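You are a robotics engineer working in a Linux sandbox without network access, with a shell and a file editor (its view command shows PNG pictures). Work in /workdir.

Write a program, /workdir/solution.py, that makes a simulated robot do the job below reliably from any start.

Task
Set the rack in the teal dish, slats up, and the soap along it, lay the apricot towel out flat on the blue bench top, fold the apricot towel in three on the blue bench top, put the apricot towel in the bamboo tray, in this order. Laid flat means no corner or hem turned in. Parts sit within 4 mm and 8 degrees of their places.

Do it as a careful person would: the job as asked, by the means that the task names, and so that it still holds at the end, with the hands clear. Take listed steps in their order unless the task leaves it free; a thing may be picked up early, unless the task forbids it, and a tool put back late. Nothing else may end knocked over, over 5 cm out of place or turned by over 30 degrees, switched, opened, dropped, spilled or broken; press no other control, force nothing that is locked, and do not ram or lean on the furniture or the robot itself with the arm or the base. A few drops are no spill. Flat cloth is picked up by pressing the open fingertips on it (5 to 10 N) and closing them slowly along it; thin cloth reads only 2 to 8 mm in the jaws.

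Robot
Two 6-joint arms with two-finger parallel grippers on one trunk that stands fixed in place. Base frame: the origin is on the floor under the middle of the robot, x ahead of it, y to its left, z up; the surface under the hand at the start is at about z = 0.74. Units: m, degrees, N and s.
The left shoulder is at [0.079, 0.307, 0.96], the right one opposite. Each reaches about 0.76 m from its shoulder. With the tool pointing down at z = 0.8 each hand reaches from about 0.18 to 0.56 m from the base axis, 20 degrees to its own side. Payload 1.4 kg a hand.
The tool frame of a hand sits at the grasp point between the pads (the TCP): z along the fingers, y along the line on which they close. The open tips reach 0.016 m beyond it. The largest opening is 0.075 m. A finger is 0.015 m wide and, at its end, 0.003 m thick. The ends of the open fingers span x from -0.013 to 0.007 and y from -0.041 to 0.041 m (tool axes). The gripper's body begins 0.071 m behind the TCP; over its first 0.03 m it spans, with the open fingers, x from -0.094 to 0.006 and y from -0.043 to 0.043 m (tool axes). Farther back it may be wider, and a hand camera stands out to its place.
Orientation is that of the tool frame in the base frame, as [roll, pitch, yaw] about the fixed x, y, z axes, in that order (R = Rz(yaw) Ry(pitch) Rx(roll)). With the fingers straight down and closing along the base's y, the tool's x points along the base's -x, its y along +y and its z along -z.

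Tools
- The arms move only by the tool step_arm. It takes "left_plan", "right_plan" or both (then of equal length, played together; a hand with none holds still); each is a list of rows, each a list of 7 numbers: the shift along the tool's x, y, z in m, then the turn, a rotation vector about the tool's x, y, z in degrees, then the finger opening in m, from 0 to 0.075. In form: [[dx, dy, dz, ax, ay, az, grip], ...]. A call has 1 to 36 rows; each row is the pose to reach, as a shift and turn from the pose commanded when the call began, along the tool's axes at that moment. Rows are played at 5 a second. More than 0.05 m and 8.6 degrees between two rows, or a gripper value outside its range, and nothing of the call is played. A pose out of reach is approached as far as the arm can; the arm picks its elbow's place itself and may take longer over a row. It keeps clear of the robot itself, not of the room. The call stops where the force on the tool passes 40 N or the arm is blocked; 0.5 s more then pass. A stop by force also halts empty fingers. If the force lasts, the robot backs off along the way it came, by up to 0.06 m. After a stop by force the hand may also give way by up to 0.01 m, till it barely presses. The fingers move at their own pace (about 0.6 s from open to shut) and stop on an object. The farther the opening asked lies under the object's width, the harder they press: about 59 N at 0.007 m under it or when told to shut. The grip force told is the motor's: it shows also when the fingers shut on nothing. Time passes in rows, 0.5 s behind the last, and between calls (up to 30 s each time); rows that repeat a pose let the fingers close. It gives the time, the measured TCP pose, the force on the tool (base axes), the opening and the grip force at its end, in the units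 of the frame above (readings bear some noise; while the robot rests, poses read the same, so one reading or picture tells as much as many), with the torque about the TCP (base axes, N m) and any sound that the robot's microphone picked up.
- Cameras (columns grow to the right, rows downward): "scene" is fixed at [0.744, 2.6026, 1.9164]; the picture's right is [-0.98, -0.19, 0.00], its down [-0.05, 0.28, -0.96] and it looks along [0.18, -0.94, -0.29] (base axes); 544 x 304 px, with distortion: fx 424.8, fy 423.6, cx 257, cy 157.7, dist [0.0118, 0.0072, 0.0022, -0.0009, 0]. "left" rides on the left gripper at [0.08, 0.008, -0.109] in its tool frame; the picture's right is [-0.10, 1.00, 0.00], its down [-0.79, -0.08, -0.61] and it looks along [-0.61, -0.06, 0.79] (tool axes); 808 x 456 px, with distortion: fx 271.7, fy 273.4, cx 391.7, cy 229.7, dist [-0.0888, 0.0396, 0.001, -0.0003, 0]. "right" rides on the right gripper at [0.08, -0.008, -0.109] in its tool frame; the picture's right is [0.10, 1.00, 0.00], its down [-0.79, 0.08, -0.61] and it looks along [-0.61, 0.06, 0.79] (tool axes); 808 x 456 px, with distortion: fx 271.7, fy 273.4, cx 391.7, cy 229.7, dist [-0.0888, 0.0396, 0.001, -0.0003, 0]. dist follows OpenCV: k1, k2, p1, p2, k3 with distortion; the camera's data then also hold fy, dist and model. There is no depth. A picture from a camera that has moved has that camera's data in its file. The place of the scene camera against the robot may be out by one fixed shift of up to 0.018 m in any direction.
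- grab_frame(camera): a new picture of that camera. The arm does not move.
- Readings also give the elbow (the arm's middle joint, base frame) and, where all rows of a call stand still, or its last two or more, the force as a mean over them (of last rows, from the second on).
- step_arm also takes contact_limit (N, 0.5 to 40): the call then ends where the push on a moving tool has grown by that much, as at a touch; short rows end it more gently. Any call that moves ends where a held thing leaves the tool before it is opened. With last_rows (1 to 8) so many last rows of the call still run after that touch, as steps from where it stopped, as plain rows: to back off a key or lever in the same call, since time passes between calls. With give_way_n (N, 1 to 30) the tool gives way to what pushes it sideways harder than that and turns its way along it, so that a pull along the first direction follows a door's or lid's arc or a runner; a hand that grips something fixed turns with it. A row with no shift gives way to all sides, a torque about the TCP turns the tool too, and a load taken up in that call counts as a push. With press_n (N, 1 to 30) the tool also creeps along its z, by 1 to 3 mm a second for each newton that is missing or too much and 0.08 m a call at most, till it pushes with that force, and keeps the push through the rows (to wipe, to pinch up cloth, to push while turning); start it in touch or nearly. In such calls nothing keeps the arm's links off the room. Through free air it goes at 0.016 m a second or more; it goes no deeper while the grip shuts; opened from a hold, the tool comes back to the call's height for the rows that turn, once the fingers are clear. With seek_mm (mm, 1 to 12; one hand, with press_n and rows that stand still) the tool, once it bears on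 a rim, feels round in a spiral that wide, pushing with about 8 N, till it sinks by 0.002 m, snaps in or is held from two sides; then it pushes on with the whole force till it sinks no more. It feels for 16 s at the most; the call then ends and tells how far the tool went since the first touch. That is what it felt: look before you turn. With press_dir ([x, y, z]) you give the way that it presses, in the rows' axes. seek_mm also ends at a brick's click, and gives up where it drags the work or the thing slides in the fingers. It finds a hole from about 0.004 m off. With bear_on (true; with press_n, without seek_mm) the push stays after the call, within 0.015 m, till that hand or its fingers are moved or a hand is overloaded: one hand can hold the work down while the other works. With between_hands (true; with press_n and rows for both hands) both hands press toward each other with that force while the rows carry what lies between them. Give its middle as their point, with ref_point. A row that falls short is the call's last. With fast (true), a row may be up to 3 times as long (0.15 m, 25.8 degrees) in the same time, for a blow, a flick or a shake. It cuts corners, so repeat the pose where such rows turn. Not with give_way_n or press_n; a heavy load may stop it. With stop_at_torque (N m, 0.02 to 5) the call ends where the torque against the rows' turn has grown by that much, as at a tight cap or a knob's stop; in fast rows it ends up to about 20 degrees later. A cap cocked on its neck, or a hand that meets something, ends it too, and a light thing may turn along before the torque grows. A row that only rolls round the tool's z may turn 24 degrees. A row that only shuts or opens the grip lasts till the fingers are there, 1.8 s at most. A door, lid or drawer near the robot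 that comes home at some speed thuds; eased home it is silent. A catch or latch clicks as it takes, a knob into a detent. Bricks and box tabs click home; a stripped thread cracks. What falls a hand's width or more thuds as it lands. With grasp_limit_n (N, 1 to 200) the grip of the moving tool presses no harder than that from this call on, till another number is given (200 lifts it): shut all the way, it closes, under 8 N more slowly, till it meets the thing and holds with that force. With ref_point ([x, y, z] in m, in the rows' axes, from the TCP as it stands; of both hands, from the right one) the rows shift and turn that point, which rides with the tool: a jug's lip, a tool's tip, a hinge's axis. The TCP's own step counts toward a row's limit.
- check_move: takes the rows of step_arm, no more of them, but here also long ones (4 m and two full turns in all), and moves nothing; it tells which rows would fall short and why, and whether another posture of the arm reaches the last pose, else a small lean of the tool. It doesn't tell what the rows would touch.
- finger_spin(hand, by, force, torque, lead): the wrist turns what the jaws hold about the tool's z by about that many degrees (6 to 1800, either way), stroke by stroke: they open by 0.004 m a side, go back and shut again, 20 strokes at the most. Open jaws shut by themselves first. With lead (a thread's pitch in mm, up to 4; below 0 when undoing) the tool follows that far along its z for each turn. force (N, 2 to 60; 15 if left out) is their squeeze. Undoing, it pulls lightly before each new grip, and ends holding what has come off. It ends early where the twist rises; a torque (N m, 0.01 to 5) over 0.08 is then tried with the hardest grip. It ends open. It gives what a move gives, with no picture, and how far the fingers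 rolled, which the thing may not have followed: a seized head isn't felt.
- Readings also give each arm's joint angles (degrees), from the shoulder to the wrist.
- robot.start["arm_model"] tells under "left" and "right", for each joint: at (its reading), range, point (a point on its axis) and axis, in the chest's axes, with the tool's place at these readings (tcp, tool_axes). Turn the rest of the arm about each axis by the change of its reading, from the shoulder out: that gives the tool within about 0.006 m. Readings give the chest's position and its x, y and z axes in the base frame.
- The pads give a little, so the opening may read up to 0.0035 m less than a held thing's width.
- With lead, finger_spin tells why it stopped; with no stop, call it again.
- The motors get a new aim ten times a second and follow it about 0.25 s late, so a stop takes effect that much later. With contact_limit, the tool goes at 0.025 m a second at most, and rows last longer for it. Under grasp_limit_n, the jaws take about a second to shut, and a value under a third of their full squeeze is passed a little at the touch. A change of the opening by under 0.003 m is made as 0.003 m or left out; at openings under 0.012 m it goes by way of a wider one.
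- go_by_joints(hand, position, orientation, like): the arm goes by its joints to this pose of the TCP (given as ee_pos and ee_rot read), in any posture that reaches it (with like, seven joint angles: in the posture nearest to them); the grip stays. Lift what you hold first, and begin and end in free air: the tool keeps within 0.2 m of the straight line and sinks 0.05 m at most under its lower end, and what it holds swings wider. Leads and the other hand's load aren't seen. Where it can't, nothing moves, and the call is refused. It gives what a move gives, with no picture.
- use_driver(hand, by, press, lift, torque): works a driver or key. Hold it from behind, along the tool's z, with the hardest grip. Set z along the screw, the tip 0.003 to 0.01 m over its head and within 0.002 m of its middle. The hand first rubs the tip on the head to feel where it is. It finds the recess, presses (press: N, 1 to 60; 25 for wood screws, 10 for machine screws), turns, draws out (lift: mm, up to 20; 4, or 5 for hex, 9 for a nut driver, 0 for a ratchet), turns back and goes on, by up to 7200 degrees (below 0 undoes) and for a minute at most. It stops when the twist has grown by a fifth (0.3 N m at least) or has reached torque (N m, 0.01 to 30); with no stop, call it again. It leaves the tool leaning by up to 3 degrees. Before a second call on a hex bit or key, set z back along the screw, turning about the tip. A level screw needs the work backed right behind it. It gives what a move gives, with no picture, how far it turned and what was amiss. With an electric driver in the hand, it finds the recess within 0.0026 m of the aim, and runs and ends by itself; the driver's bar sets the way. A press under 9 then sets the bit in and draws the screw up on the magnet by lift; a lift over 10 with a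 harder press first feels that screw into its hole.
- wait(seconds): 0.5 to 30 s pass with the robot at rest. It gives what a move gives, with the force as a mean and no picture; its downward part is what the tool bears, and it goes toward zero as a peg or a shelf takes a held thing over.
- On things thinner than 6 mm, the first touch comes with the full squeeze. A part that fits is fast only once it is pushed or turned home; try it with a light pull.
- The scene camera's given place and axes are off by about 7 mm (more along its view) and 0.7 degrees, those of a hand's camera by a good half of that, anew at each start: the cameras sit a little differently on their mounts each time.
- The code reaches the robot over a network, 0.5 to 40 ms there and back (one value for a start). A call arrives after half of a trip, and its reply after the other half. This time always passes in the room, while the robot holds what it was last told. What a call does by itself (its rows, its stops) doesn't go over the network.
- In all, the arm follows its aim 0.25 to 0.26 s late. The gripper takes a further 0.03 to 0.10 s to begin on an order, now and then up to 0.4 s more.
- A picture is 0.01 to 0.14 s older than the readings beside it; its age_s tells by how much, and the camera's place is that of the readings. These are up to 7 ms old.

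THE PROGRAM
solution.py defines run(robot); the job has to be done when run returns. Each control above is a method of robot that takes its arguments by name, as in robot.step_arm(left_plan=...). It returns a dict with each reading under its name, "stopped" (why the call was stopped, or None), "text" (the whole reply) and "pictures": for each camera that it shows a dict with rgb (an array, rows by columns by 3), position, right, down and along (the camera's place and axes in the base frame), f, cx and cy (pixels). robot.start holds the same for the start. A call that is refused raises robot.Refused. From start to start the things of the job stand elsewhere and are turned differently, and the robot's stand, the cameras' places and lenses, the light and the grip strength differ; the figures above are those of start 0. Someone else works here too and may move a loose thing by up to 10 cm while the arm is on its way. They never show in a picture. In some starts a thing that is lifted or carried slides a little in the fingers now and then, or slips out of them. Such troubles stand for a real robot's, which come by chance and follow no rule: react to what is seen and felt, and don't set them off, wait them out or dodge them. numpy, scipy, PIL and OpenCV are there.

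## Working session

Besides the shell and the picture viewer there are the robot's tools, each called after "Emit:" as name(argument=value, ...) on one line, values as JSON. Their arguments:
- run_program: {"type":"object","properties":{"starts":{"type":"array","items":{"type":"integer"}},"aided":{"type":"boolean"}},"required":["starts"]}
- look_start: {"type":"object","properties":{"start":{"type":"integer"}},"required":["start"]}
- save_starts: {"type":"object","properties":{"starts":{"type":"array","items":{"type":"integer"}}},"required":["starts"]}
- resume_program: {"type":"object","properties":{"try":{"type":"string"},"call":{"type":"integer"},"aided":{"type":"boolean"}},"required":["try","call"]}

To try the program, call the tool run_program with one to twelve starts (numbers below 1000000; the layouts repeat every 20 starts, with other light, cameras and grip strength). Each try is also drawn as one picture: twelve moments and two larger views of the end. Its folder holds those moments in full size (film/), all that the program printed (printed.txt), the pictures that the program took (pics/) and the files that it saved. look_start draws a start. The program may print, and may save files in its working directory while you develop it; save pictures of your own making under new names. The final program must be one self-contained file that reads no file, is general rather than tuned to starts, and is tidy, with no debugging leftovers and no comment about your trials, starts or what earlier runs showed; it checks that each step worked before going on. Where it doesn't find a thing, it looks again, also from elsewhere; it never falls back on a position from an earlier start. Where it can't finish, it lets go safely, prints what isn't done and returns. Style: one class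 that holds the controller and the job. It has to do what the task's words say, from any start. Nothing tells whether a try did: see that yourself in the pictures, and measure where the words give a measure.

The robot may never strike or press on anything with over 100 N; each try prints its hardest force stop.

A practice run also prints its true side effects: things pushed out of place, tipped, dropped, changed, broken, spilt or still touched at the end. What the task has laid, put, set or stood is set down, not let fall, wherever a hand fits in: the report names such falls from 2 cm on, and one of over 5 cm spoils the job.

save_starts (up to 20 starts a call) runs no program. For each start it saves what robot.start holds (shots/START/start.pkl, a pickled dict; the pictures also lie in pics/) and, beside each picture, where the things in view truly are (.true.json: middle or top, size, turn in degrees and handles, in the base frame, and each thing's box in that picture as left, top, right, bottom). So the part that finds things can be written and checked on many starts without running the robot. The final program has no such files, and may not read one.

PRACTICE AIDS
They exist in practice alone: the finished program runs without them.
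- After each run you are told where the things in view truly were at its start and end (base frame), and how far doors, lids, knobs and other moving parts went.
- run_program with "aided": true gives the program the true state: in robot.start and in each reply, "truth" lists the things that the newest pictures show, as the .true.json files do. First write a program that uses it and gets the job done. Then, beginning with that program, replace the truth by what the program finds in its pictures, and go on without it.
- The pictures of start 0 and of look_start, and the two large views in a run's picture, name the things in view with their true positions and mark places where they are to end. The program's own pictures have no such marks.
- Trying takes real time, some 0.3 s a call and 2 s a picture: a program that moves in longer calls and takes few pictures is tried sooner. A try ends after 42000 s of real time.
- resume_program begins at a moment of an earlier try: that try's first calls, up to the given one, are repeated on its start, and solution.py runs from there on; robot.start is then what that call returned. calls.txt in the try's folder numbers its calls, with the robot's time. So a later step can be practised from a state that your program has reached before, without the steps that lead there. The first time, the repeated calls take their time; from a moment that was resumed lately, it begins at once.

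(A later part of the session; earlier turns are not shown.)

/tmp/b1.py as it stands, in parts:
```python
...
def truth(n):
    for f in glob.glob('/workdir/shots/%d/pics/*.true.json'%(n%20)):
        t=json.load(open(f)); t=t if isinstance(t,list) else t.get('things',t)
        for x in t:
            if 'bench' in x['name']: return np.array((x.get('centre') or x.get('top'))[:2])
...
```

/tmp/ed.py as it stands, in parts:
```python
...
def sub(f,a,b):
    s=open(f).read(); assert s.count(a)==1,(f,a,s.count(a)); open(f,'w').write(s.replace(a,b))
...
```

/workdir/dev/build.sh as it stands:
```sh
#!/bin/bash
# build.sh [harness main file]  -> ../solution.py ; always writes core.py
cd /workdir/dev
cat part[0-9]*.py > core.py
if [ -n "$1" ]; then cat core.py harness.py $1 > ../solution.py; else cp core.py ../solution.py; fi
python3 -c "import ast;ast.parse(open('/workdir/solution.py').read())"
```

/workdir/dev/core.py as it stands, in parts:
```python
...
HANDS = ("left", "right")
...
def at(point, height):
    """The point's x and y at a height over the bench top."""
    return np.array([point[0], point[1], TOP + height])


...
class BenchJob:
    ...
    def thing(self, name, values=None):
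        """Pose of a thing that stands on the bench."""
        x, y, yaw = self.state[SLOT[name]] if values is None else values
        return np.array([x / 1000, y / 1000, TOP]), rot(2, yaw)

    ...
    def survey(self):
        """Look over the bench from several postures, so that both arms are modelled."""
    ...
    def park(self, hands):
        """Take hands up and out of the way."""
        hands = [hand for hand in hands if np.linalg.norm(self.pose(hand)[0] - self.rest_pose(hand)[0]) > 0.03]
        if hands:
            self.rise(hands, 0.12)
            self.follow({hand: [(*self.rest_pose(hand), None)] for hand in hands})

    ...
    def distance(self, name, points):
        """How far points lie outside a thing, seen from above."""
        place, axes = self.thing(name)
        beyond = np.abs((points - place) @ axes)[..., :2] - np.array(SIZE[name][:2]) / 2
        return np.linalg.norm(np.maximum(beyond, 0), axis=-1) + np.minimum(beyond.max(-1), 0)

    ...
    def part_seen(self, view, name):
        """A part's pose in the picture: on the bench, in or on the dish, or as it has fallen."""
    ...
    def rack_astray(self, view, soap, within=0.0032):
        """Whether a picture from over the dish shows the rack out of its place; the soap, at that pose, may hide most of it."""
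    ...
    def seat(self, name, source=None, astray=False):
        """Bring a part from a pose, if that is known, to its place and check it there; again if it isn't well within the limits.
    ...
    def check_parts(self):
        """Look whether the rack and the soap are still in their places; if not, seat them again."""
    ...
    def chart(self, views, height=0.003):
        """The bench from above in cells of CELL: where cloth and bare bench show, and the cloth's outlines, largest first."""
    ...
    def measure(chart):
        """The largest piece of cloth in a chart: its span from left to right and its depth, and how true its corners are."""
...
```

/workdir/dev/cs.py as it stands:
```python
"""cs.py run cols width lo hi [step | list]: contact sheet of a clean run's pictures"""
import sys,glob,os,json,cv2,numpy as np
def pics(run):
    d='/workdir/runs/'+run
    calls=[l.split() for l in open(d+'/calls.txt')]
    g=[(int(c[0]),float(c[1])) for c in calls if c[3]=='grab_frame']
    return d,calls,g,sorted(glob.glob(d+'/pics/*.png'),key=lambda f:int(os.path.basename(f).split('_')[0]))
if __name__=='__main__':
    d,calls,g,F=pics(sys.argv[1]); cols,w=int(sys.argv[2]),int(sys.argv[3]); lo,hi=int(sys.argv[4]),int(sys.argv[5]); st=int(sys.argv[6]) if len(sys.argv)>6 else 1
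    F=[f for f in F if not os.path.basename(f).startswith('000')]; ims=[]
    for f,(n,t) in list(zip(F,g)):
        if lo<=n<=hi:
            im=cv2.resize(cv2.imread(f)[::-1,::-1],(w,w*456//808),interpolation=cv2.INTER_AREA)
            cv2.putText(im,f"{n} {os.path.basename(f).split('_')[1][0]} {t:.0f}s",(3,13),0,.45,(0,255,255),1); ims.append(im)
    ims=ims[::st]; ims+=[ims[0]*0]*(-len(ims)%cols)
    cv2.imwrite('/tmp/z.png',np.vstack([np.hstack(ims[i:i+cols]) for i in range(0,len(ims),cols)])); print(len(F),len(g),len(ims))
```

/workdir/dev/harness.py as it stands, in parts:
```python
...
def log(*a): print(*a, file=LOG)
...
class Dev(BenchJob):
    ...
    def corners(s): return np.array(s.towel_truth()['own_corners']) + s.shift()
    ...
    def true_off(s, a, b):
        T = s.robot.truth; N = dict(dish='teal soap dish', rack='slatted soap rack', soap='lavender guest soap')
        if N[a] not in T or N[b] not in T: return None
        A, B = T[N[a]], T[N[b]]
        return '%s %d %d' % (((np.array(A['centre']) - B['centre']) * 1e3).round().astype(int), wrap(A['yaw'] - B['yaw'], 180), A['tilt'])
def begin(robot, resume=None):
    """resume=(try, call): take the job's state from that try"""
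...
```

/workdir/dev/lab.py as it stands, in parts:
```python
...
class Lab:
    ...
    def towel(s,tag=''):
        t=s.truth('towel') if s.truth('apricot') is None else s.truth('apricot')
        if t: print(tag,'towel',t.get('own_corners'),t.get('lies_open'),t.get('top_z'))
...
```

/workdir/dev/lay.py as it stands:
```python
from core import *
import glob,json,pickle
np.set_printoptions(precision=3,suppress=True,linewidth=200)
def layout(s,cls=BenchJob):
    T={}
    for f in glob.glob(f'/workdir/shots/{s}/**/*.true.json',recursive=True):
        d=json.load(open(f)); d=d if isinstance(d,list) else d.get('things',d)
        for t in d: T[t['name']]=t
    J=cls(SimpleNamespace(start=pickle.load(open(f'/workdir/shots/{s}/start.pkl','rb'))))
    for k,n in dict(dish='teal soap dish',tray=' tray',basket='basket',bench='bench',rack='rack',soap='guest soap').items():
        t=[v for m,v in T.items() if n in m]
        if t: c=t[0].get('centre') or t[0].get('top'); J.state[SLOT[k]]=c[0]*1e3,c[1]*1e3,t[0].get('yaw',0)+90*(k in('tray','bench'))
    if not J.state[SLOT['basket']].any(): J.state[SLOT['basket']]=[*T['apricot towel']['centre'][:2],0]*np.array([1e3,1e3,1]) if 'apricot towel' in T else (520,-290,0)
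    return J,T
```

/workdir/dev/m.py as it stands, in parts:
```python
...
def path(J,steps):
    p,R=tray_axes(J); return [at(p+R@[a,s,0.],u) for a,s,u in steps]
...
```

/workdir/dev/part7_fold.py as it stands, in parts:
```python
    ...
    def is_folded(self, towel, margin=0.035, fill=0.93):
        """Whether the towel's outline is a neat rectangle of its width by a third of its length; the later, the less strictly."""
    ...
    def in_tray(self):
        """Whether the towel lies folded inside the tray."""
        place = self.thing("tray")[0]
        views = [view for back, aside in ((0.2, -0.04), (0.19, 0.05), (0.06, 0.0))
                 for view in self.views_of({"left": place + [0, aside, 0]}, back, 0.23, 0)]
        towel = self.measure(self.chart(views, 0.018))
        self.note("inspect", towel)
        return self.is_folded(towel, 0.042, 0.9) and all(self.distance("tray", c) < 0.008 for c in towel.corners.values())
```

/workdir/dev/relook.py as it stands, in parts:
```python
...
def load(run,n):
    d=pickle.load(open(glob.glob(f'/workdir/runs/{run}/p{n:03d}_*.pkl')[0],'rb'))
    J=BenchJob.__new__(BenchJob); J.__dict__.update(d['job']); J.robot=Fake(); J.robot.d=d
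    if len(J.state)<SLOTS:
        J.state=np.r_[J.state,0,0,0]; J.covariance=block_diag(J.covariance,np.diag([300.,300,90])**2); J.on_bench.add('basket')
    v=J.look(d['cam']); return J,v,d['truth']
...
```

```bash
cd /workdir/dev; export PYTHONPATH=$PYTHONPATH:.:/tmp; python3 /tmp/v2.py '05[02]_*'; cp /tmp/z.png /tmp/z_tray_old.png; cat dry.py
```

```text
# kinematic dry run of an experiment: dry.py file layout
from lay import *
import guard,traceback,sys
def log(*a): print('  ',*a)
class D(BenchJob):
    worst=1
    def note(s,*a): print('  #',*a,[(s.tip(h)-[0,0,TOP]).round(3).tolist() for h in HANDS],[s.attitude(h,*s.pose(h)).round().tolist() for h in HANDS],'gap %.3f'%s.worst); s.worst=1
    def look(s,h): return None
    def step(s,**k):
        P={h:s.read_pose(h) for h in HANDS}; n=max(len(k.get(h+'_plan',[])) for h in HANDS)
        g,who=min(guard.gap(*[(P[h][0]+P[h][1]@k[h+'_plan'][i][:3],P[h][1]@turn(k[h+'_plan'][i][3:6])) if h+'_plan' in k else P[h] for h in HANDS],True) for i in range(n))
        s.worst=min(s.worst,g); s.rows=getattr(s,'rows',0)+n+2.5
        if g<.012: print('   GUARD',round(g,3),[int(w) for w in who],[f.name for f in traceback.extract_stack()[-6:-2]])
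        for h in HANDS:
            if h+'_plan' in k:
                p0,r0=s.read_pose(h); worst=99; low=1
                for r in k[h+'_plan']:
                    p,R=p0+r0@r[:3],r0@turn(r[3:6]); q,st=s.inverse(h,p,R); worst=min(worst,(q-JOINT_LOW).min(),(JOINT_HIGH-q).min(),(FULL_STRETCH-st)*1e3)
                    c=p+R@CAMERA_BODY; low=min(low,c[2]-TOP-s.obstacle_height(c,.025))
                if worst<1: print('   SHORT',h,round(worst,1),q.round(),[f.name for f in traceback.extract_stack()[-6:-2]])
                if low<.025: print('   CAMERA',h,round(low,3),[f.name for f in traceback.extract_stack()[-6:-2]])
                if 'press_n' in k: p=p-[0,0,min(.03,s.tip(h)[2]-TOP-.003)]
                s.reading[h+'_ee_pos']=p; s.reading[h+'_ee_rot']=Rotation.from_matrix(R).as_euler('xyz',degrees=True); s.reading[h+'_gripper_width']=max(r[6],.003); s.lead[h]=np.zeros(6)
if __name__=='__main__':
    exec(open(sys.argv[1]).read()); snap=lambda J,h,t:J.note(t)
    J,T=layout(7,D); J.corners=lambda:np.array([[495,-174,748],[754,-189,743],[754,258,743],[506,256,744]])/1e3
    J.follow({h:[(*J.air_pose(h,at((.52,.04+.19*SIDE[h]),.02)),0.)] for h in HANDS}); main(J); print('sim',J.rows/5)
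```

View /tmp/z_tray_old.png

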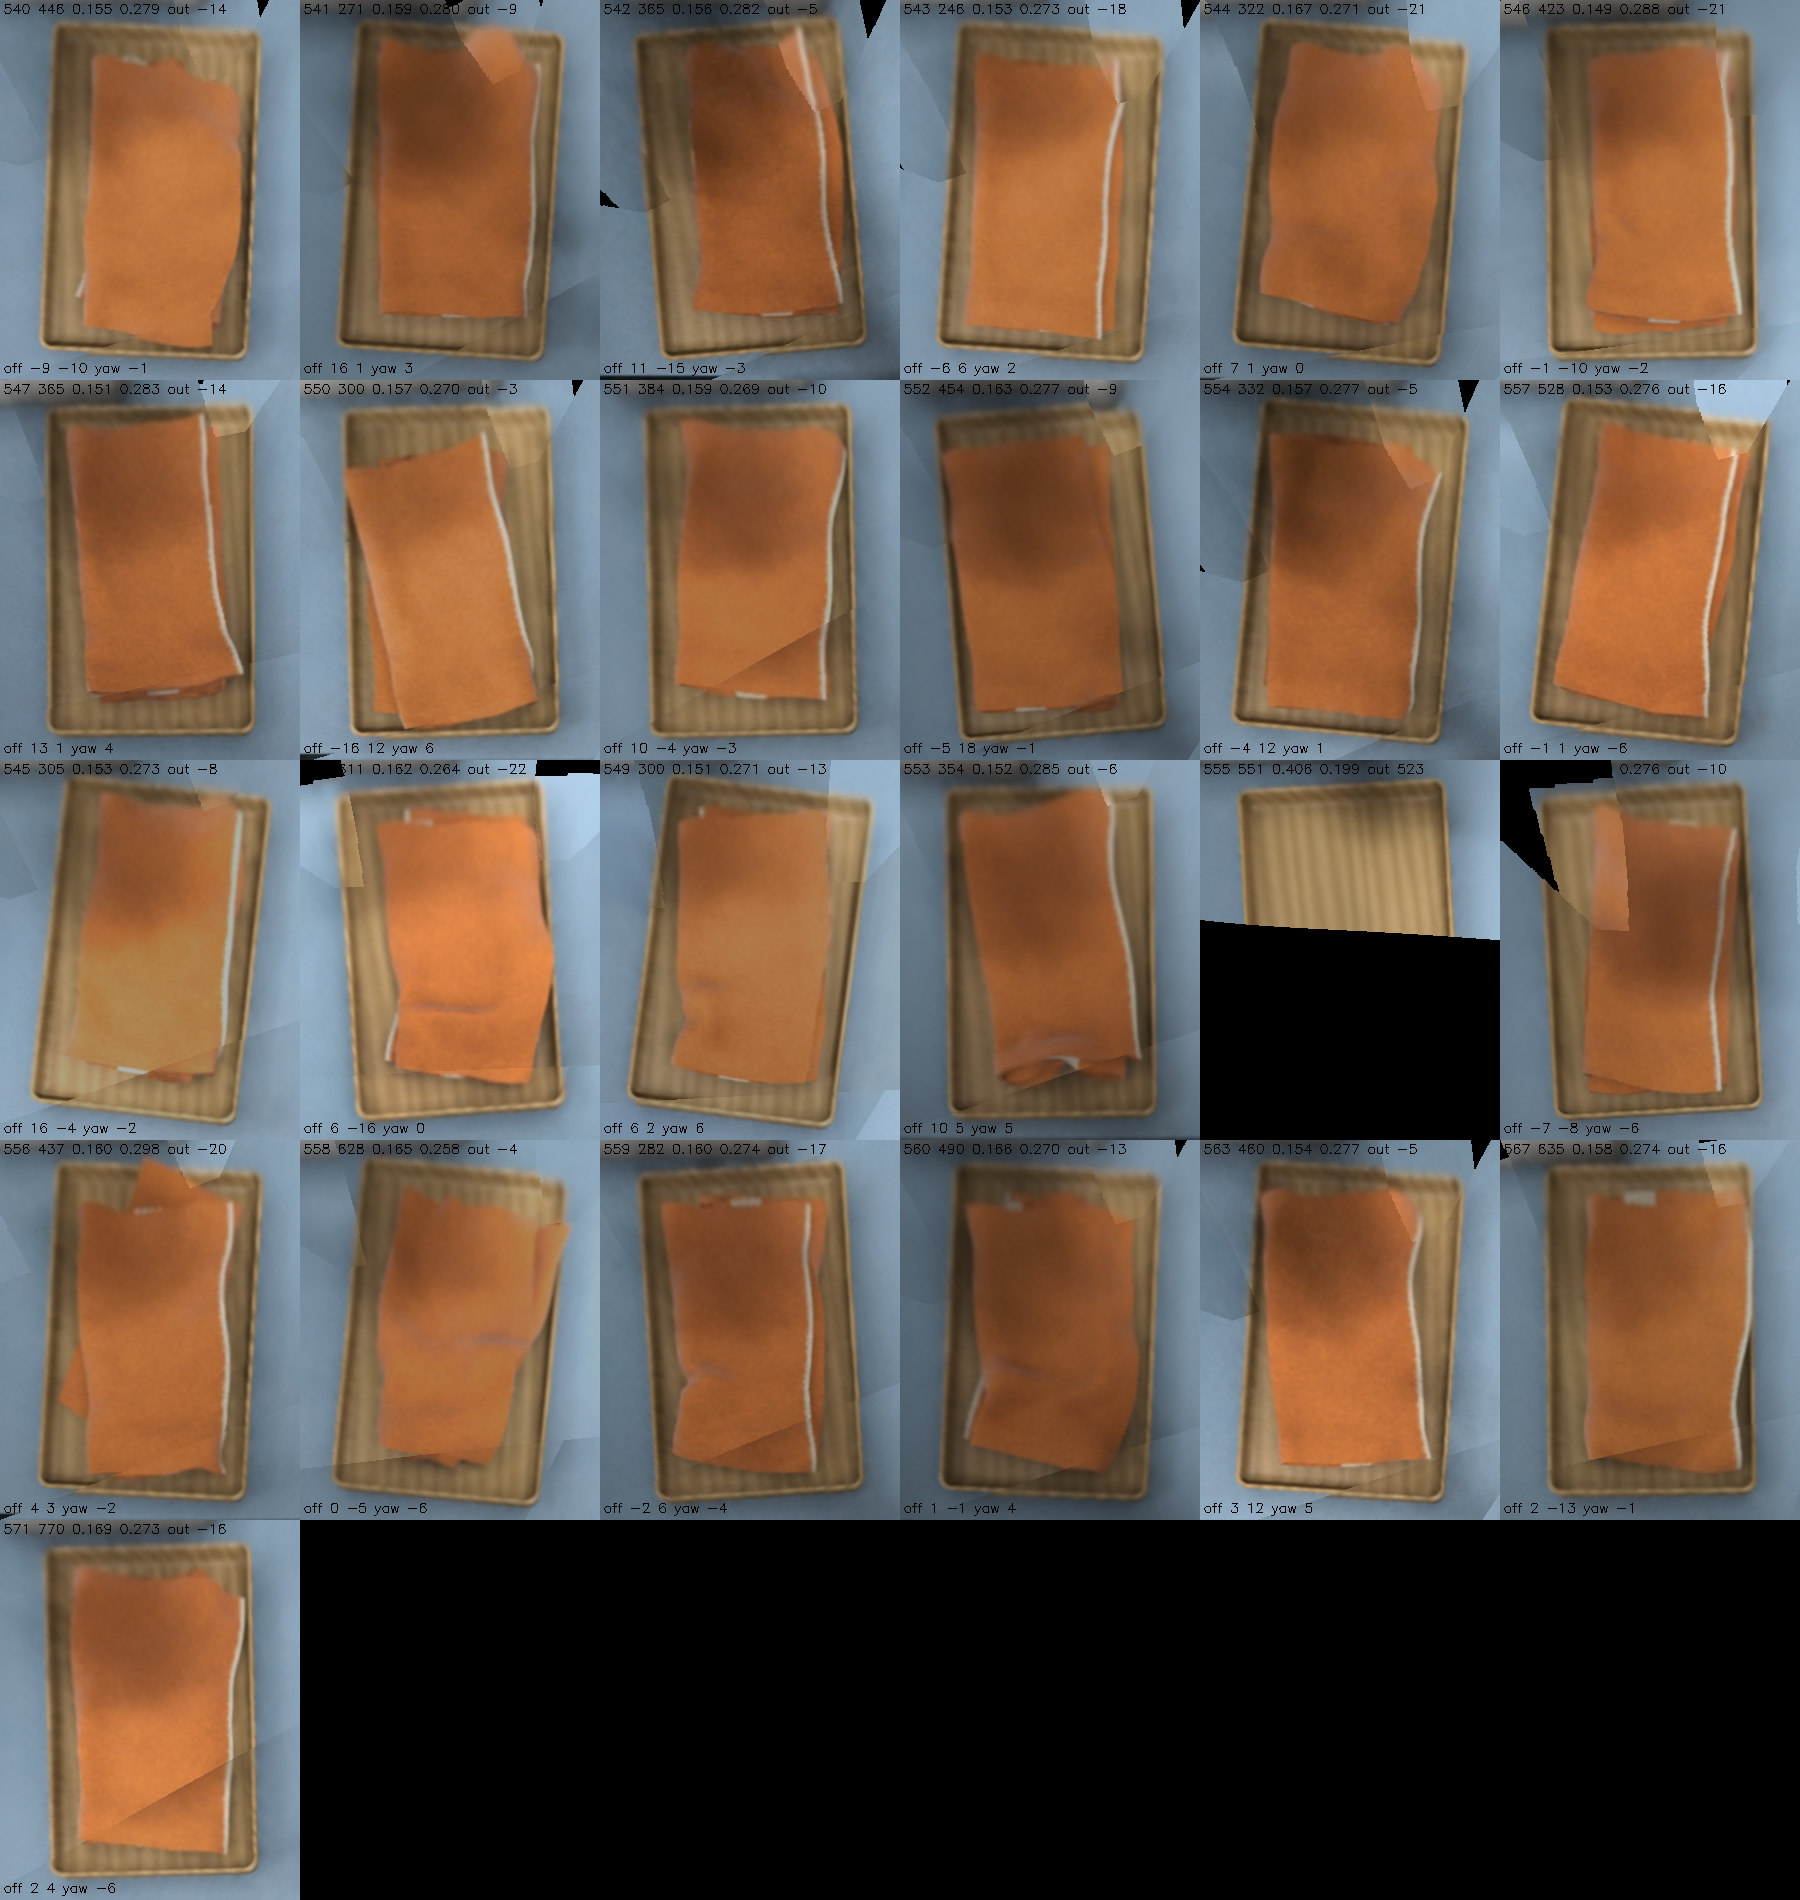

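```bash
cd /workdir/dev; export PYTHONPATH=$PYTHONPATH:.:/tmp
cat > /tmp/f3.py <<'P'
from tl import *
import json
for d in sorted(glob.glob('/workdir/runs/05[02]_*')):
    run=os.path.basename(d); d,calls,g,F=pics(run); N=[a[0] for a in g]; last=-9; T=dict(g)
    pos={a[0]:(json.load(open(f[:-3]+'json'))['position'],'left' in f) for a,f in zip(g,F[3:])}
    for n in N:
        if n>100 and n-last>8 and all(n+k in pos and pos[n+k][1] and pos[n+k][0][1]>.25 and pos[n+k][0][2]>1.0 for k in (0,2,4)):
            Q=[load(run,n+k) for k in (0,2,4)]; J=Q[-1][0]; V=[q[1] for q in Q]; f=J.measure(J.chart(V,.018))
            if V[0].tool[0][1]<.25 or f is None: continue
            last=n; print(run,n,T[n],'fill %.3f'%(f.area/f.span/f.depth),np.round(sorted((f.span,f.depth)),3))
P
python3 /tmp/f3.py
cat > /tmp/f4.py <<'P'
from relook import *
for run,ns in (('052_start567',(75,199,328)),('050_start547',(74,))):
    for n in ns:
        J,v,_=load(run,n); s=J.part_seen(v,'soap'); print(run,n,J.rack_astray(v,s))
P
python3 /tmp/f4.py
```

```text
050_start540 446 823.2 fill 0.938 [0.2 0.3]
050_start541 271 453.9 fill 0.964 [0.2 0.3]
050_start542 365 657.5 fill 0.931 [0.2 0.3]
050_start543 246 423.6 fill 0.968 [0.2 0.3]
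050_start544 322 543.7 fill 0.944 [0.2 0.3]
050_start546 423 788.4 fill 0.952 [0.1 0.3]
050_start547 365 498.8 fill 0.970 [0.2 0.3]
050_start550 300 534.4 fill 0.945 [0.2 0.3]
050_start551 384 646.9 fill 0.961 [0.2 0.3]
050_start552 454 793.7 fill 0.956 [0.2 0.3]
050_start554 332 575.4 fill 0.962 [0.2 0.3]
050_start557 528 920.3 fill 0.974 [0.2 0.3]
052_start545 305 478.5 fill 0.945 [0.2 0.3]
052_start548 611 1155.6 fill 0.956 [0.2 0.3]
052_start549 300 537.8 fill 0.971 [0.2 0.3]
052_start553 354 568.6 fill 0.935 [0.2 0.3]
052_start555 551 900.9 fill 0.771 [0.2 0.4]
052_start555 598 992.0 fill 0.984 [0.1 0.3]
052_start556 437 749.2 fill 0.910 [0.2 0.3]
052_start558 628 1113.8 fill 0.890 [0.2 0.3]
052_start559 282 451.5 fill 0.938 [0.2 0.3]
052_start560 490 883.7 fill 0.940 [0.2 0.3]
052_start563 460 809.0 fill 0.960 [0.2 0.3]
052_start567 635 819.5 fill 0.955 [0.2 0.3]
052_start571 770 1270.0 fill 0.932 [0.2 0.3]
052_start567 75 False
052_start567 199 False
052_start567 328 False
050_start547 74 False
```

```bash
cd /workdir/dev; export PYTHONPATH=$PYTHONPATH:.:/tmp
sed -i "s/np.round(sorted((f.span,f.depth)),3))/'%.3f %.3f'%tuple(sorted((f.span,f.depth))),'corners %.1f'%(1e3*max(J.distance('tray',c) for c in f.corners.values())),'outline %.1f'%(1e3*J.distance('tray',np.c_[f.chart.outlines[0],np.zeros(len(f.chart.outlines[0]))]).max()))/; s/05\[02\]_/0[45][025]_/" /tmp/f3.py; sed -i "s#glob.glob('/workdir/runs/0\[45\]\[025\]_\*')#[d for p in sys.argv[1:] for d in glob.glob('/workdir/runs/'+p)]#" /tmp/f3.py; python3 /tmp/f3.py '045_*' '05[02]_*'
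```

```text
045_start523 286 502.0 fill 0.976 0.146 0.282 corners 2.3 outline 4.0
045_start525 348 605.0 fill 0.972 0.157 0.284 corners -4.2 outline 3.3
045_start526 360 642.0 fill 0.944 0.154 0.270 corners -19.2 outline -11.8
045_start527 321 521.4 fill 0.949 0.158 0.280 corners -21.5 outline -17.1
045_start529 388 691.7 fill 0.880 0.156 0.265 corners -15.0 outline -11.6
045_start531 273 433.7 fill 0.929 0.157 0.280 corners -7.3 outline -6.8
045_start532 305 478.9 fill 0.942 0.157 0.272 corners -7.8 outline -4.7
045_start533 533 751.0 fill 0.892 0.164 0.293 corners 11.8 outline 11.9
045_start533 974 1496.1 fill 0.934 0.157 0.275 corners -10.0 outline -7.7
045_start534 265 446.9 fill 0.959 0.154 0.269 corners -15.2 outline -12.0
045_start535 374 661.2 fill 0.949 0.156 0.286 corners -14.7 outline -7.4
045_start536 307 481.7 fill 0.963 0.154 0.268 corners -10.7 outline -10.7
045_start539 474 756.8 fill 0.953 0.154 0.279 corners -21.3 outline -16.4
050_start540 446 823.2 fill 0.938 0.155 0.279 corners -13.8 outline -10.4
050_start541 271 453.9 fill 0.964 0.159 0.280 corners -9.1 outline 1.1
050_start542 365 657.5 fill 0.931 0.156 0.282 corners -5.1 outline -1.6
050_start543 246 423.6 fill 0.968 0.153 0.273 corners -18.3 outline -15.6
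050_start544 322 543.7 fill 0.944 0.167 0.271 corners -21.0 outline -15.2
050_start546 423 788.4 fill 0.952 0.149 0.288 corners -21.0 outline -17.7
050_start547 365 498.8 fill 0.970 0.151 0.283 corners -14.2 outline -3.2
050_start550 300 534.4 fill 0.945 0.157 0.270 corners -3.4 outline -0.8
050_start551 384 646.9 fill 0.961 0.159 0.269 corners -10.1 outline -8.2
050_start552 454 793.7 fill 0.956 0.163 0.277 corners -8.8 outline -2.6
050_start554 332 575.4 fill 0.962 0.157 0.277 corners -5.3 outline -3.2
050_start557 528 920.3 fill 0.974 0.153 0.276 corners -16.5 outline -13.4
052_start545 305 478.5 fill 0.945 0.153 0.273 corners -8.2 outline -5.5
052_start548 611 1155.6 fill 0.956 0.162 0.264 corners -22.5 outline -3.6
052_start549 300 537.8 fill 0.971 0.151 0.271 corners -13.1 outline -13.1
052_start553 354 568.6 fill 0.935 0.152 0.285 corners -5.7 outline -3.2
052_start555 551 900.9 fill 0.771 0.199 0.406 corners 522.8 outline 522.8
052_start555 598 992.0 fill 0.984 0.147 0.276 corners -9.7 outline -8.5
052_start556 437 749.2 fill 0.910 0.160 0.298 corners -19.8 outline 7.6
052_start558 628 1113.8 fill 0.890 0.165 0.258 corners -4.1 outline -3.7
052_start559 282 451.5 fill 0.938 0.160 0.274 corners -16.6 outline -16.6
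052_start560 490 883.7 fill 0.940 0.166 0.270 corners -13.4 outline -11.5
052_start563 460 809.0 fill 0.960 0.154 0.277 corners -4.6 outline -2.8
052_start567 635 819.5 fill 0.955 0.158 0.274 corners -15.7 outline -9.8
052_start571 770 1270.0 fill 0.932 0.169 0.273 corners -15.7 outline -12.1
```

```bash
cd /workdir/dev; export PYTHONPATH=$PYTHONPATH:.:/tmp
python3 - <<'P'
from ed import *
f='part7_fold.py'
sub(f,'''self.is_folded(towel, 0.042, 0.9) and all(self.distance("tray", c) < 0.008 for c in towel.corners.values())''',
'''self.is_folded(towel, 0.042, 0.92) and all(self.distance("tray", at(p, 0.0)) < 0.006 for p in towel.chart.outlines[0])''')
P
cat harness.py; cat m_parts.py; cat full.py; cat g_common.py | head -40
```

```text
# ======================= development harness (not part of the final program) =======================
import re, os, sys, pickle, time, traceback
sys.path.insert(0, '/workdir/dev')
import overlay
np.set_printoptions(precision=3, suppress=True, linewidth=200)
START = int(os.getcwd().split('start')[-1]) if 'start' in os.getcwd() else 0
LOG = open('log.txt', 'w', buffering=1)
def log(*a): print(*a, file=LOG)
class Spy:
    def __init__(s, robot, n=0):
        s.r = robot; s.start = robot.start; s.Refused = robot.Refused; s.n = n; s.job = None; s.truth = {}; s.t0 = time.time(); s.time = 0
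        for t in robot.start.get('truth', []): s.truth[t['name']] = t
    def __getattr__(s, name):
        f = getattr(s.r, name)
        def g(**k):
            s.save(); r = f(**k); s.n += 1; s.time = r.get('time_s', s.time)
            for t in r.get('truth', []): s.truth[t['name']] = t
            who = '<'.join(fr.name for fr in traceback.extract_stack()[-2:-7:-1] if fr.name not in ('step', 'follow', 'look', 'run', 'main', '<module>'))
            if name == 'step_arm':
                hs = [h for h in HANDS if h + '_plan' in k]; s.job.reading.update(r)
                log(s.n, '%.1f' % s.time, who, len(k[hs[0] + '_plan']), *[f"{h[0].upper()}{(s.job.tip(h) - [0, 0, TOP]).round(3)} w{r[h + '_gripper_width']:.4f} F{r[h + '_wrist_force']}" for h in hs], (r['stopped'] or '')[:90], *[x[:200] for x in r['text'].splitlines() if re.search('short|reach|clear of|itself', x)][:1])
            return r
        return g
    def save(s):
        d = {k: v for k, v in s.job.__dict__.items() if k != 'robot'}
        d['reading'] = {k: v for k, v in d['reading'].items() if k not in ('pictures', 'text')}
        os.makedirs('st', exist_ok=True); pickle.dump(d, open(f'st/{s.n}.pkl', 'wb'))
class Dev(BenchJob):
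    def look(s, hand):
        before = {k: pickle.loads(pickle.dumps(v)) for k, v in s.__dict__.items() if k not in ('robot', 'reading')}
        before['reading'] = {k: v for k, v in s.reading.items() if k not in ('pictures', 'text')}
        v = super().look(hand); n = s.robot.n
        pickle.dump(dict(pic=v.picture, cam=hand, job=before, truth=dict(s.robot.truth)), open(f'p{n:03d}_{hand}.pkl', 'wb'))
        t = s.towel_truth()
        log(n, 'look', hand, sorted(v.seen - {'bench'}))
        return v
    def report(s, tag, name, pose):
        d = s.thing('dish'); e = pose[0] + pose[1][:, 2] * SIZE[name][2] / 2 - d[0] - [0, 0, .008]
        log('   ', tag, name, 'est', (e * 1e3).round(1), round(wrap(heading(pose[1][:, 0]) - heading(d[1][:, 0]), 180), 1), round(np.degrees(np.arccos(min(1, pose[1][2, 2])))), 'true', s.true_off(name, 'dish'))
    def held_pose(s, v, name, held):
        h = super().held_pose(v, name, held); s.report('held' if h is not held else 'NOT SEEN held', name, (v.tool[0] + v.tool[1] @ h[0], v.tool[1] @ h[1])); return h
    def part_seen(s, v, name):
        p = super().part_seen(v, name)
        if p is not None and np.linalg.norm(p[0] - s.thing('dish')[0]) < .05: s.report('seen', name, p)
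        return p
    def shift(s):
        return np.r_[s.thing('dish')[0][:2] - s.robot.truth['teal soap dish']['centre'][:2], 0]
    def corners(s): return np.array(s.towel_truth()['own_corners']) + s.shift()
    def say(s, tag):
        t = s.towel_truth(); log('  ##', tag, t['own_corners'], t['lies_open'], t['top_z'])
    def note(s, tag, *x):
        K = s.corners() - [0, 0, TOP]; t = s.towel_truth()
        def nm(p): d = np.linalg.norm(K + [0, 0, TOP] - p, axis=1); return 'ABCD'[d.argmin()] + '%d' % (d.min() * 1e3)
        if tag in ('corners', 'again'): log('  ##', tag, [(c[0][:2].round(3).tolist(), round(c[1]), round(float(c[2]), 3), nm(c[0])) for c in x[0]])
        elif tag[:7] == 'inspect':
            w = x[0]; d = lambda a, b: int(np.linalg.norm(K[a] - K[b]) * 1e3)
            log('  ##', tag, s.robot.n, w and 'mid %s yaw %d span %.3f depth %.3f ext %s area %.4f diag %.3f flat %s' % (w.middle[:2].round(3), heading(w.ahead), w.span, w.depth, w.extent.round(3), w.area, w.diagonal, s.lies_flat(w)),
                'TRUE', t['lies_open'], 'top', int((t['top_z'] - TOP) * 1e3), 'diag', d(0, 2), d(1, 3), (K * 1e3).round().astype(int).tolist(), {k: v for k, v in t.items() if k not in ('name', 'centre', 'corners', 'own_corners', 'top_z', 'lies_open', 'box')} or '')
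        elif tag == 'first':
            st, ah, asd, e = x; log('  ## first', s.robot.n, 'seen', e and round(e * 1e3), 'TRUE low corners (ahead, aside)', [(round((k - st) @ ah * 1e3), round((k - st) @ asd * 1e3), round(k[2] * 1e3)) for k in sorted(K, key=lambda k: k[2])[:2]])
        elif tag == 'fresh': log('  ##', tag, (x[0] - [0, 0, TOP]).round(3), nm(x[0]), *x[1:])
        else: log('  ##', tag, s.robot.n, *x, *[h[0].upper() + nm(s.tip(h)) for h in HANDS if s.has_cloth(h)], (K * 1e3).round().astype(int).tolist(), *(['box', ((np.array(t['corners']) + s.shift())[:, :2] * 1e3).round().astype(int).tolist(), 'top', int((t['top_z'] - TOP) * 1e3)] if tag in ('stroke', 'down', 'hanging') else []), t['lies_open'])
        if tag == 'round' and s.robot.time > s.LIMIT: raise RuntimeError('time')
        for h in s.SNAP.get(tag, ()):
            pic = s.robot.grab_frame(camera=h)['pictures'][h]; pickle.dump(dict(pic=pic), open(f'p{s.robot.n:03d}_{tag.replace(" ", "")}.pkl', 'wb'))
    LIMIT, SNAP = 1e9, {}
    def towel_truth(s): return s.robot.truth.get('apricot towel')
    def true_off(s, a, b):
        T = s.robot.truth; N = dict(dish='teal soap dish', rack='slatted soap rack', soap='lavender guest soap')
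        if N[a] not in T or N[b] not in T: return None
        A, B = T[N[a]], T[N[b]]
        return '%s %d %d' % (((np.array(A['centre']) - B['centre']) * 1e3).round().astype(int), wrap(A['yaw'] - B['yaw'], 180), A['tilt'])
def begin(robot, resume=None):
    """resume=(try, call): take the job's state from that try"""
    spy = Spy(robot, resume[1] if resume else 0)
    if resume:
        J = Dev.__new__(Dev); J.__dict__.update(pickle.load(open(f'/workdir/runs/{resume[0]}/st/{resume[1]}.pkl', 'rb'))); J.robot = spy
    else:
        J = Dev(spy)
    spy.job = J
    return J
def run(robot):
    J = begin(robot)
    try:
        J.survey()
        J.seat('rack'); J.done.append('rack'); print('rack', J.robot.n, J.true_off('rack', 'dish'), J.rack_offset * 1e3)
        J.seat('soap'); J.done.append('soap'); print('soap', J.robot.n, J.true_off('soap', 'rack'), J.true_off('soap', 'dish'))
        J.park(HANDS)
    except RuntimeError as e:
        print('FAIL', e)
    J.robot.save(); print('real', round(time.time() - J.robot.t0))
def run(robot):
    J = begin(robot); J.LIMIT=1100
    for name in ('fold','put_in_tray','check_parts','seat'):
        def wrap_(f,name):
            def g(*a):
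                r=f(*a); log('  ##',name.upper(),J.robot.n,round(J.robot.time),bool(r),J.true_off('rack','dish'),'|',J.true_off('soap','dish')); return r
            return g
        setattr(Dev,name,wrap_(getattr(Dev,name),name))
    try: J.run()
    except Exception: print(traceback.format_exc()[-600:])
    print('steps',J.steps_done); done(J)
    if START%20 in (3,6) and J.steps_done==5:
      try:
        q=np.array([10.,62.,5.,60.,90.,0.]); p,R=J.forward('right',q)
        r=J.robot.go_by_joints(hand='right',position=p.tolist(),like=np.insert(q,2,0.).tolist(),orientation=Rotation.from_matrix(R).as_euler('xyz',degrees=True).tolist())
        J.reading.update(r); log('ELBOW',p,r['right_joint angles']); J.park(HANDS); log('ELBOW',J.reading['right_joint angles'])
      except Exception: log('ELBOW',traceback.format_exc()[-400:])
def done(J):
    J.robot.save(); t=J.towel_truth(); print(J.robot.n,'w',J.width('left'),J.width('right'),'sim',J.robot.time,'real', round(time.time() - J.robot.t0))
def grab(J,h,pt,along=None,op=0.05,force=7,pile=.008):
    o=J.pinch_pose(h,at(pt,0),along); log('  pinch pose',h,pt,along,o and (round(heading(o[1][:,1])-90),round(np.degrees(np.arccos(-o[1][2,2])))))
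    if o is None: raise RuntimeError('no pinch pose')
    p,R=o
    J.rise([h],0.09); J.follow({h:[(p+[0,0,.09],R,op),(p+[0,0,.05],R,op)]},hold=1); J.look(h)
    ok=J.pinch(h,p,R,op,force,pile); J.look(h); J.say('pinched %s %.4f'%(ok,J.width(h))); return ok
def prep(J):
    J.survey(); J.park(['left'])
    if 'basket' not in J.found: J.find('basket','right')
    if 'tray' not in J.found: J.find('tray','left')
def near(J,h):
    K=J.corners(); d=np.linalg.norm(K-J.tip(h),axis=1); return 'ABCD'[d.argmin()]+' %.3f'%d.min()
```

```bash
cd /workdir/dev; cat > m_astray.py <<'P'
def run(robot):
    J = begin(robot); first=[True]
    real=Dev.rack_astray
    def astray(s,*a):
        r=real(s,*a); log('  ## astray',s.robot.n,r)
        if first: first.pop(); return True
        return r
    Dev.rack_astray=astray
    for name in ('check_parts','seat','put'):
        def wrap_(f,name):
            def g(*a):
                r=f(*a); log('  ##',name.upper(),J.robot.n,round(J.robot.time),[x for x in a if isinstance(x,str)],J.true_off('rack','dish'),'|',J.true_off('soap','dish'),J.robot.truth['teal soap dish']['centre'],J.robot.truth['teal soap dish']['yaw']); return r
            return g
        setattr(Dev,name,wrap_(getattr(Dev,name),name))
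    try:
        J.survey()
        for name in ("rack", "soap"): J.seat(name, J.thing(name) if name in J.found else None)
        J.check_parts(); J.park(HANDS)
    except Exception: print(traceback.format_exc()[-600:])
    print(J.robot.n,'sim',J.robot.time,'real', round(time.time() - J.robot.t0))
P
./build.sh m_astray.py
```

```text
(no output)
```

Emit:
run_program(starts=[567,571,556,545,547,558], aided=true)

```text
start 567: the program ran to its end; ended at 130 s after 97 calls; force stops 0; side effects: guest rack is still touched; guest dish is still touched; picture: runs/054_start567/film.png
truly, at the start (base frame, m): teal soap dish middle [0.423, -0.034, 0.748], turned -88.0 degrees; slatted soap rack middle [0.422, -0.153, 0.751], turned 151.0 degrees; lavender guest soap middle [0.438, 0.134, 0.752], turned 132.0 degrees; apricot towel middle [0.521, -0.329, 0.76], its own corners [[0.439, -0.226, 0.769], [0.42, -0.405, 0.747], [0.593, -0.434, 0.782], [0.622, -0.247, 0.747]], 31% lying open; blue bench top top [0.678, 0.12, 0.74], turned -90.0 degrees; guest tray top [0.542, 0.451, 0.745], turned -90.0 degrees; towel basket middle [0.523, -0.329, 0.757], turned -96.0 degrees
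truly, at the end (base frame, m): teal soap dish middle [0.267, -0.404, 0.959], turned 180.0 degrees; slatted soap rack middle [0.268, -0.404, 0.968], turned 180.0 degrees; lavender guest soap middle [0.438, 0.134, 0.752], turned 132.0 degrees; apricot towel middle [0.521, -0.329, 0.76], its own corners [[0.439, -0.226, 0.769], [0.42, -0.405, 0.747], [0.593, -0.434, 0.782], [0.622, -0.247, 0.747]], 31% lying open; blue bench top top [0.678, 0.12, 0.74], turned -90.0 degrees; guest tray top [0.542, 0.451, 0.745], turned -90.0 degrees; bamboo tray middle [0.542, 0.451, 0.75], turned -90.0 degrees; towel basket middle [0.523, -0.329, 0.757], turned -96.0 degrees
ame in ("rack", "soap"): J.seat(name, J.thing(name) if name in J.found else None)
                                  ~~~~~~^^^^^^^^^^^^^^^^^^^^^^^^^^^^^^^^^^^^^^^^^^^^^^^^^^
  File "solution.py", line 2079, in g
    r=f(*a); log('  ##',name.upper(),J.robot.n,round(J.robot.time),[x for x in a if isinstance(x,str)],J.true_off('rack','dish'),'|',J.true_off('soap','dish'),J.robot.truth['teal soap dish']['centre'],J.robot.truth['teal soap dish']['yaw']); return r
  File "solution.py", line 1057, in seat
    raise RuntimeError(f"the {name} is not to be seen")
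RuntimeError: the rack is not to be seen

97 sim 129.7 real 238

start 571: the program ran to its end; ended at 181 s after 202 calls; force stops 0; side effects: none; picture: runs/054_start571/film.png
truly, at the start (base frame, m): teal soap dish middle [0.431, 0.084, 0.748], turned 41.0 degrees; slatted soap rack middle [0.416, -0.059, 0.751], turned 56.0 degrees; lavender guest soap middle [0.392, 0.199, 0.752], turned 64.0 degrees; apricot towel middle [0.481, -0.249, 0.76], its own corners [[0.397, -0.148, 0.769], [0.382, -0.328, 0.747], [0.556, -0.353, 0.782], [0.58, -0.164, 0.747]], 31% lying open; blue bench top top [0.678, 0.22, 0.74], turned -90.0 degrees; guest tray top [0.531, 0.622, 0.745], turned -89.0 degrees; towel basket middle [0.483, -0.249, 0.757], turned -95.0 degrees
truly, at the end (base frame, m): teal soap dish middle [0.43, 0.085, 0.748], turned 41.0 degrees; slatted soap rack middle [0.431, 0.085, 0.755], turned 40.0 degrees; lavender guest soap middle [0.43, 0.086, 0.778], turned 41.0 degrees; apricot towel middle [0.481, -0.249, 0.76], its own corners [[0.397, -0.148, 0.769], [0.382, -0.328, 0.747], [0.556, -0.353, 0.782], [0.58, -0.164, 0.747]], 31% lying open; blue bench top top [0.678, 0.22, 0.74], turned -90.0 degrees; guest tray top [0.531, 0.622, 0.745], turned -89.0 degrees; towel basket middle [0.483, -0.249, 0.757], turned -95.0 degrees; bamboo tray middle [0.531, 0.622, 0.75], turned -89.0 degrees
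202 sim 180.8 real 284

start 556: the program ran to its end; ended at 166 s after 173 calls; force stops 0; side effects: none; picture: runs/054_start556/film.png
truly, at the start (base frame, m): teal soap dish middle [0.425, 0.071, 0.748], turned -166.0 degrees; slatted soap rack middle [0.421, -0.135, 0.751], turned 114.0 degrees; lavender guest soap middle [0.422, 0.184, 0.752], turned -92.0 degrees; apricot towel middle [0.594, -0.265, 0.76], its own corners [[0.485, -0.192, 0.769], [0.522, -0.369, 0.747], [0.696, -0.343, 0.782], [0.665, -0.156, 0.747]], 31% lying open; blue bench top top [0.678, 0.17, 0.74], turned -90.0 degrees; guest tray top [0.515, 0.531, 0.745], turned -93.0 degrees
truly, at the end (base frame, m): teal soap dish middle [0.426, 0.067, 0.748], turned -165.0 degrees; slatted soap rack middle [0.425, 0.068, 0.755], turned -165.0 degrees; lavender guest soap middle [0.428, 0.068, 0.778], turned 16.0 degrees; apricot towel middle [0.594, -0.265, 0.76], its own corners [[0.485, -0.192, 0.769], [0.522, -0.369, 0.747], [0.696, -0.343, 0.782], [0.665, -0.156, 0.747]], 31% lying open; blue bench top top [0.678, 0.17, 0.74], turned -90.0 degrees; guest tray top [0.515, 0.531, 0.745], turned -93.0 degrees; bamboo tray middle [0.515, 0.531, 0.75], turned -93.0 degrees; towel basket middle [0.596, -0.265, 0.757], turned -78.0 degrees
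173 sim 165.7 real 256

start 545: the program ran to its end; ended at 180 s after 202 calls; force stops 0; side effects: none; picture: runs/054_start545/film.png
truly, at the start (base frame, m): teal soap dish middle [0.446, 0.018, 0.748], turned -78.0 degrees; slatted soap rack middle [0.386, -0.11, 0.751], turned -95.0 degrees; lavender guest soap middle [0.418, 0.133, 0.752], turned -7.0 degrees; apricot towel middle [0.573, -0.253, 0.76], its own corners [[0.508, -0.139, 0.769], [0.462, -0.313, 0.747], [0.629, -0.368, 0.782], [0.685, -0.187, 0.747]], 31% lying open; blue bench top top [0.678, 0.17, 0.74], turned -90.0 degrees; guest tray top [0.529, 0.512, 0.745], turned -97.0 degrees; towel basket middle [0.575, -0.254, 0.757], turned -105.0 degrees
truly, at the end (base frame, m): teal soap dish middle [0.445, 0.018, 0.748], turned -77.0 degrees; slatted soap rack middle [0.446, 0.017, 0.755], turned -77.0 degrees; lavender guest soap middle [0.445, 0.017, 0.778], turned -78.0 degrees; apricot towel middle [0.573, -0.253, 0.76], its own corners [[0.508, -0.139, 0.769], [0.462, -0.313, 0.747], [0.629, -0.368, 0.782], [0.685, -0.187, 0.747]], 31% lying open; blue bench top top [0.678, 0.17, 0.74], turned -90.0 degrees; guest tray top [0.529, 0.512, 0.745], turned -97.0 degrees; bamboo tray middle [0.529, 0.512, 0.75], turned -97.0 degrees; towel basket middle [0.575, -0.254, 0.757], turned -105.0 degrees
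202 sim 180.3 real 284

start 547: the program ran to its end; ended at 161 s after 167 calls; force stops 0; side effects: none; picture: runs/054_start547/film.png
truly, at the start (base frame, m): teal soap dish middle [0.423, -0.034, 0.748], turned -88.0 degrees; slatted soap rack middle [0.422, -0.153, 0.751], turned 151.0 degrees; lavender guest soap middle [0.438, 0.134, 0.752], turned 132.0 degrees; apricot towel middle [0.521, -0.329, 0.76], its own corners [[0.439, -0.226, 0.769], [0.42, -0.405, 0.747], [0.593, -0.435, 0.782], [0.622, -0.247, 0.747]], 31% lying open; blue bench top top [0.678, 0.12, 0.74], turned -90.0 degrees; guest tray top [0.542, 0.451, 0.745], turned -90.0 degrees; towel basket middle [0.523, -0.33, 0.757], turned -96.0 degrees; bamboo tray middle [0.542, 0.451, 0.75], turned -90.0 degrees
truly, at the end (base frame, m): teal soap dish middle [0.423, -0.034, 0.748], turned -88.0 degrees; slatted soap rack middle [0.421, -0.034, 0.755], turned -88.0 degrees; lavender guest soap middle [0.422, -0.035, 0.778], turned 92.0 degrees; apricot towel middle [0.521, -0.329, 0.76], its own corners [[0.439, -0.226, 0.769], [0.42, -0.405, 0.747], [0.593, -0.435, 0.782], [0.622, -0.247, 0.747]], 31% lying open; blue bench top top [0.678, 0.12, 0.74], turned -90.0 degrees; guest tray top [0.542, 0.451, 0.745], turned -90.0 degrees; bamboo tray middle [0.542, 0.451, 0.75], turned -90.0 degrees; towel basket middle [0.523, -0.33, 0.757], turned -96.0 degrees
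167 sim 160.5 real 252

start 558: the program ran to its end; ended at 127 s after 141 calls; force stops 0; side effects: none; picture: runs/054_start558/film.png
truly, at the start (base frame, m): teal soap dish middle [0.359, -0.096, 0.748], turned -111.0 degrees; slatted soap rack middle [0.371, -0.255, 0.751], turned -87.0 degrees; lavender guest soap middle [0.378, 0.049, 0.752], turned -96.0 degrees; apricot towel middle [0.545, -0.362, 0.76], its own corners [[0.434, -0.291, 0.769], [0.474, -0.466, 0.747], [0.648, -0.437, 0.782], [0.613, -0.25, 0.747]], 31% lying open; blue bench top top [0.628, 0.02, 0.74], turned -90.0 degrees; guest tray top [0.477, 0.397, 0.745], turned -95.0 degrees; bamboo tray middle [0.477, 0.397, 0.75], turned -95.0 degrees; towel basket middle [0.547, -0.361, 0.757], turned -77.0 degrees
truly, at the end (base frame, m): teal soap dish middle [0.359, -0.096, 0.748], turned -110.0 degrees; slatted soap rack middle [0.359, -0.096, 0.755], turned -111.0 degrees; lavender guest soap middle [0.358, -0.096, 0.778], turned -111.0 degrees; apricot towel middle [0.545, -0.362, 0.76], its own corners [[0.434, -0.291, 0.769], [0.474, -0.466, 0.747], [0.648, -0.437, 0.782], [0.613, -0.25, 0.747]], 31% lying open; blue bench top top [0.628, 0.02, 0.74], turned -90.0 degrees; guest tray top [0.477, 0.397, 0.745], turned -95.0 degrees; bamboo tray middle [0.477, 0.397, 0.75], turned -95.0 degrees; towel basket middle [0.547, -0.361, 0.757], turned -77.0 degrees
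141 sim 127.4 real 198
```

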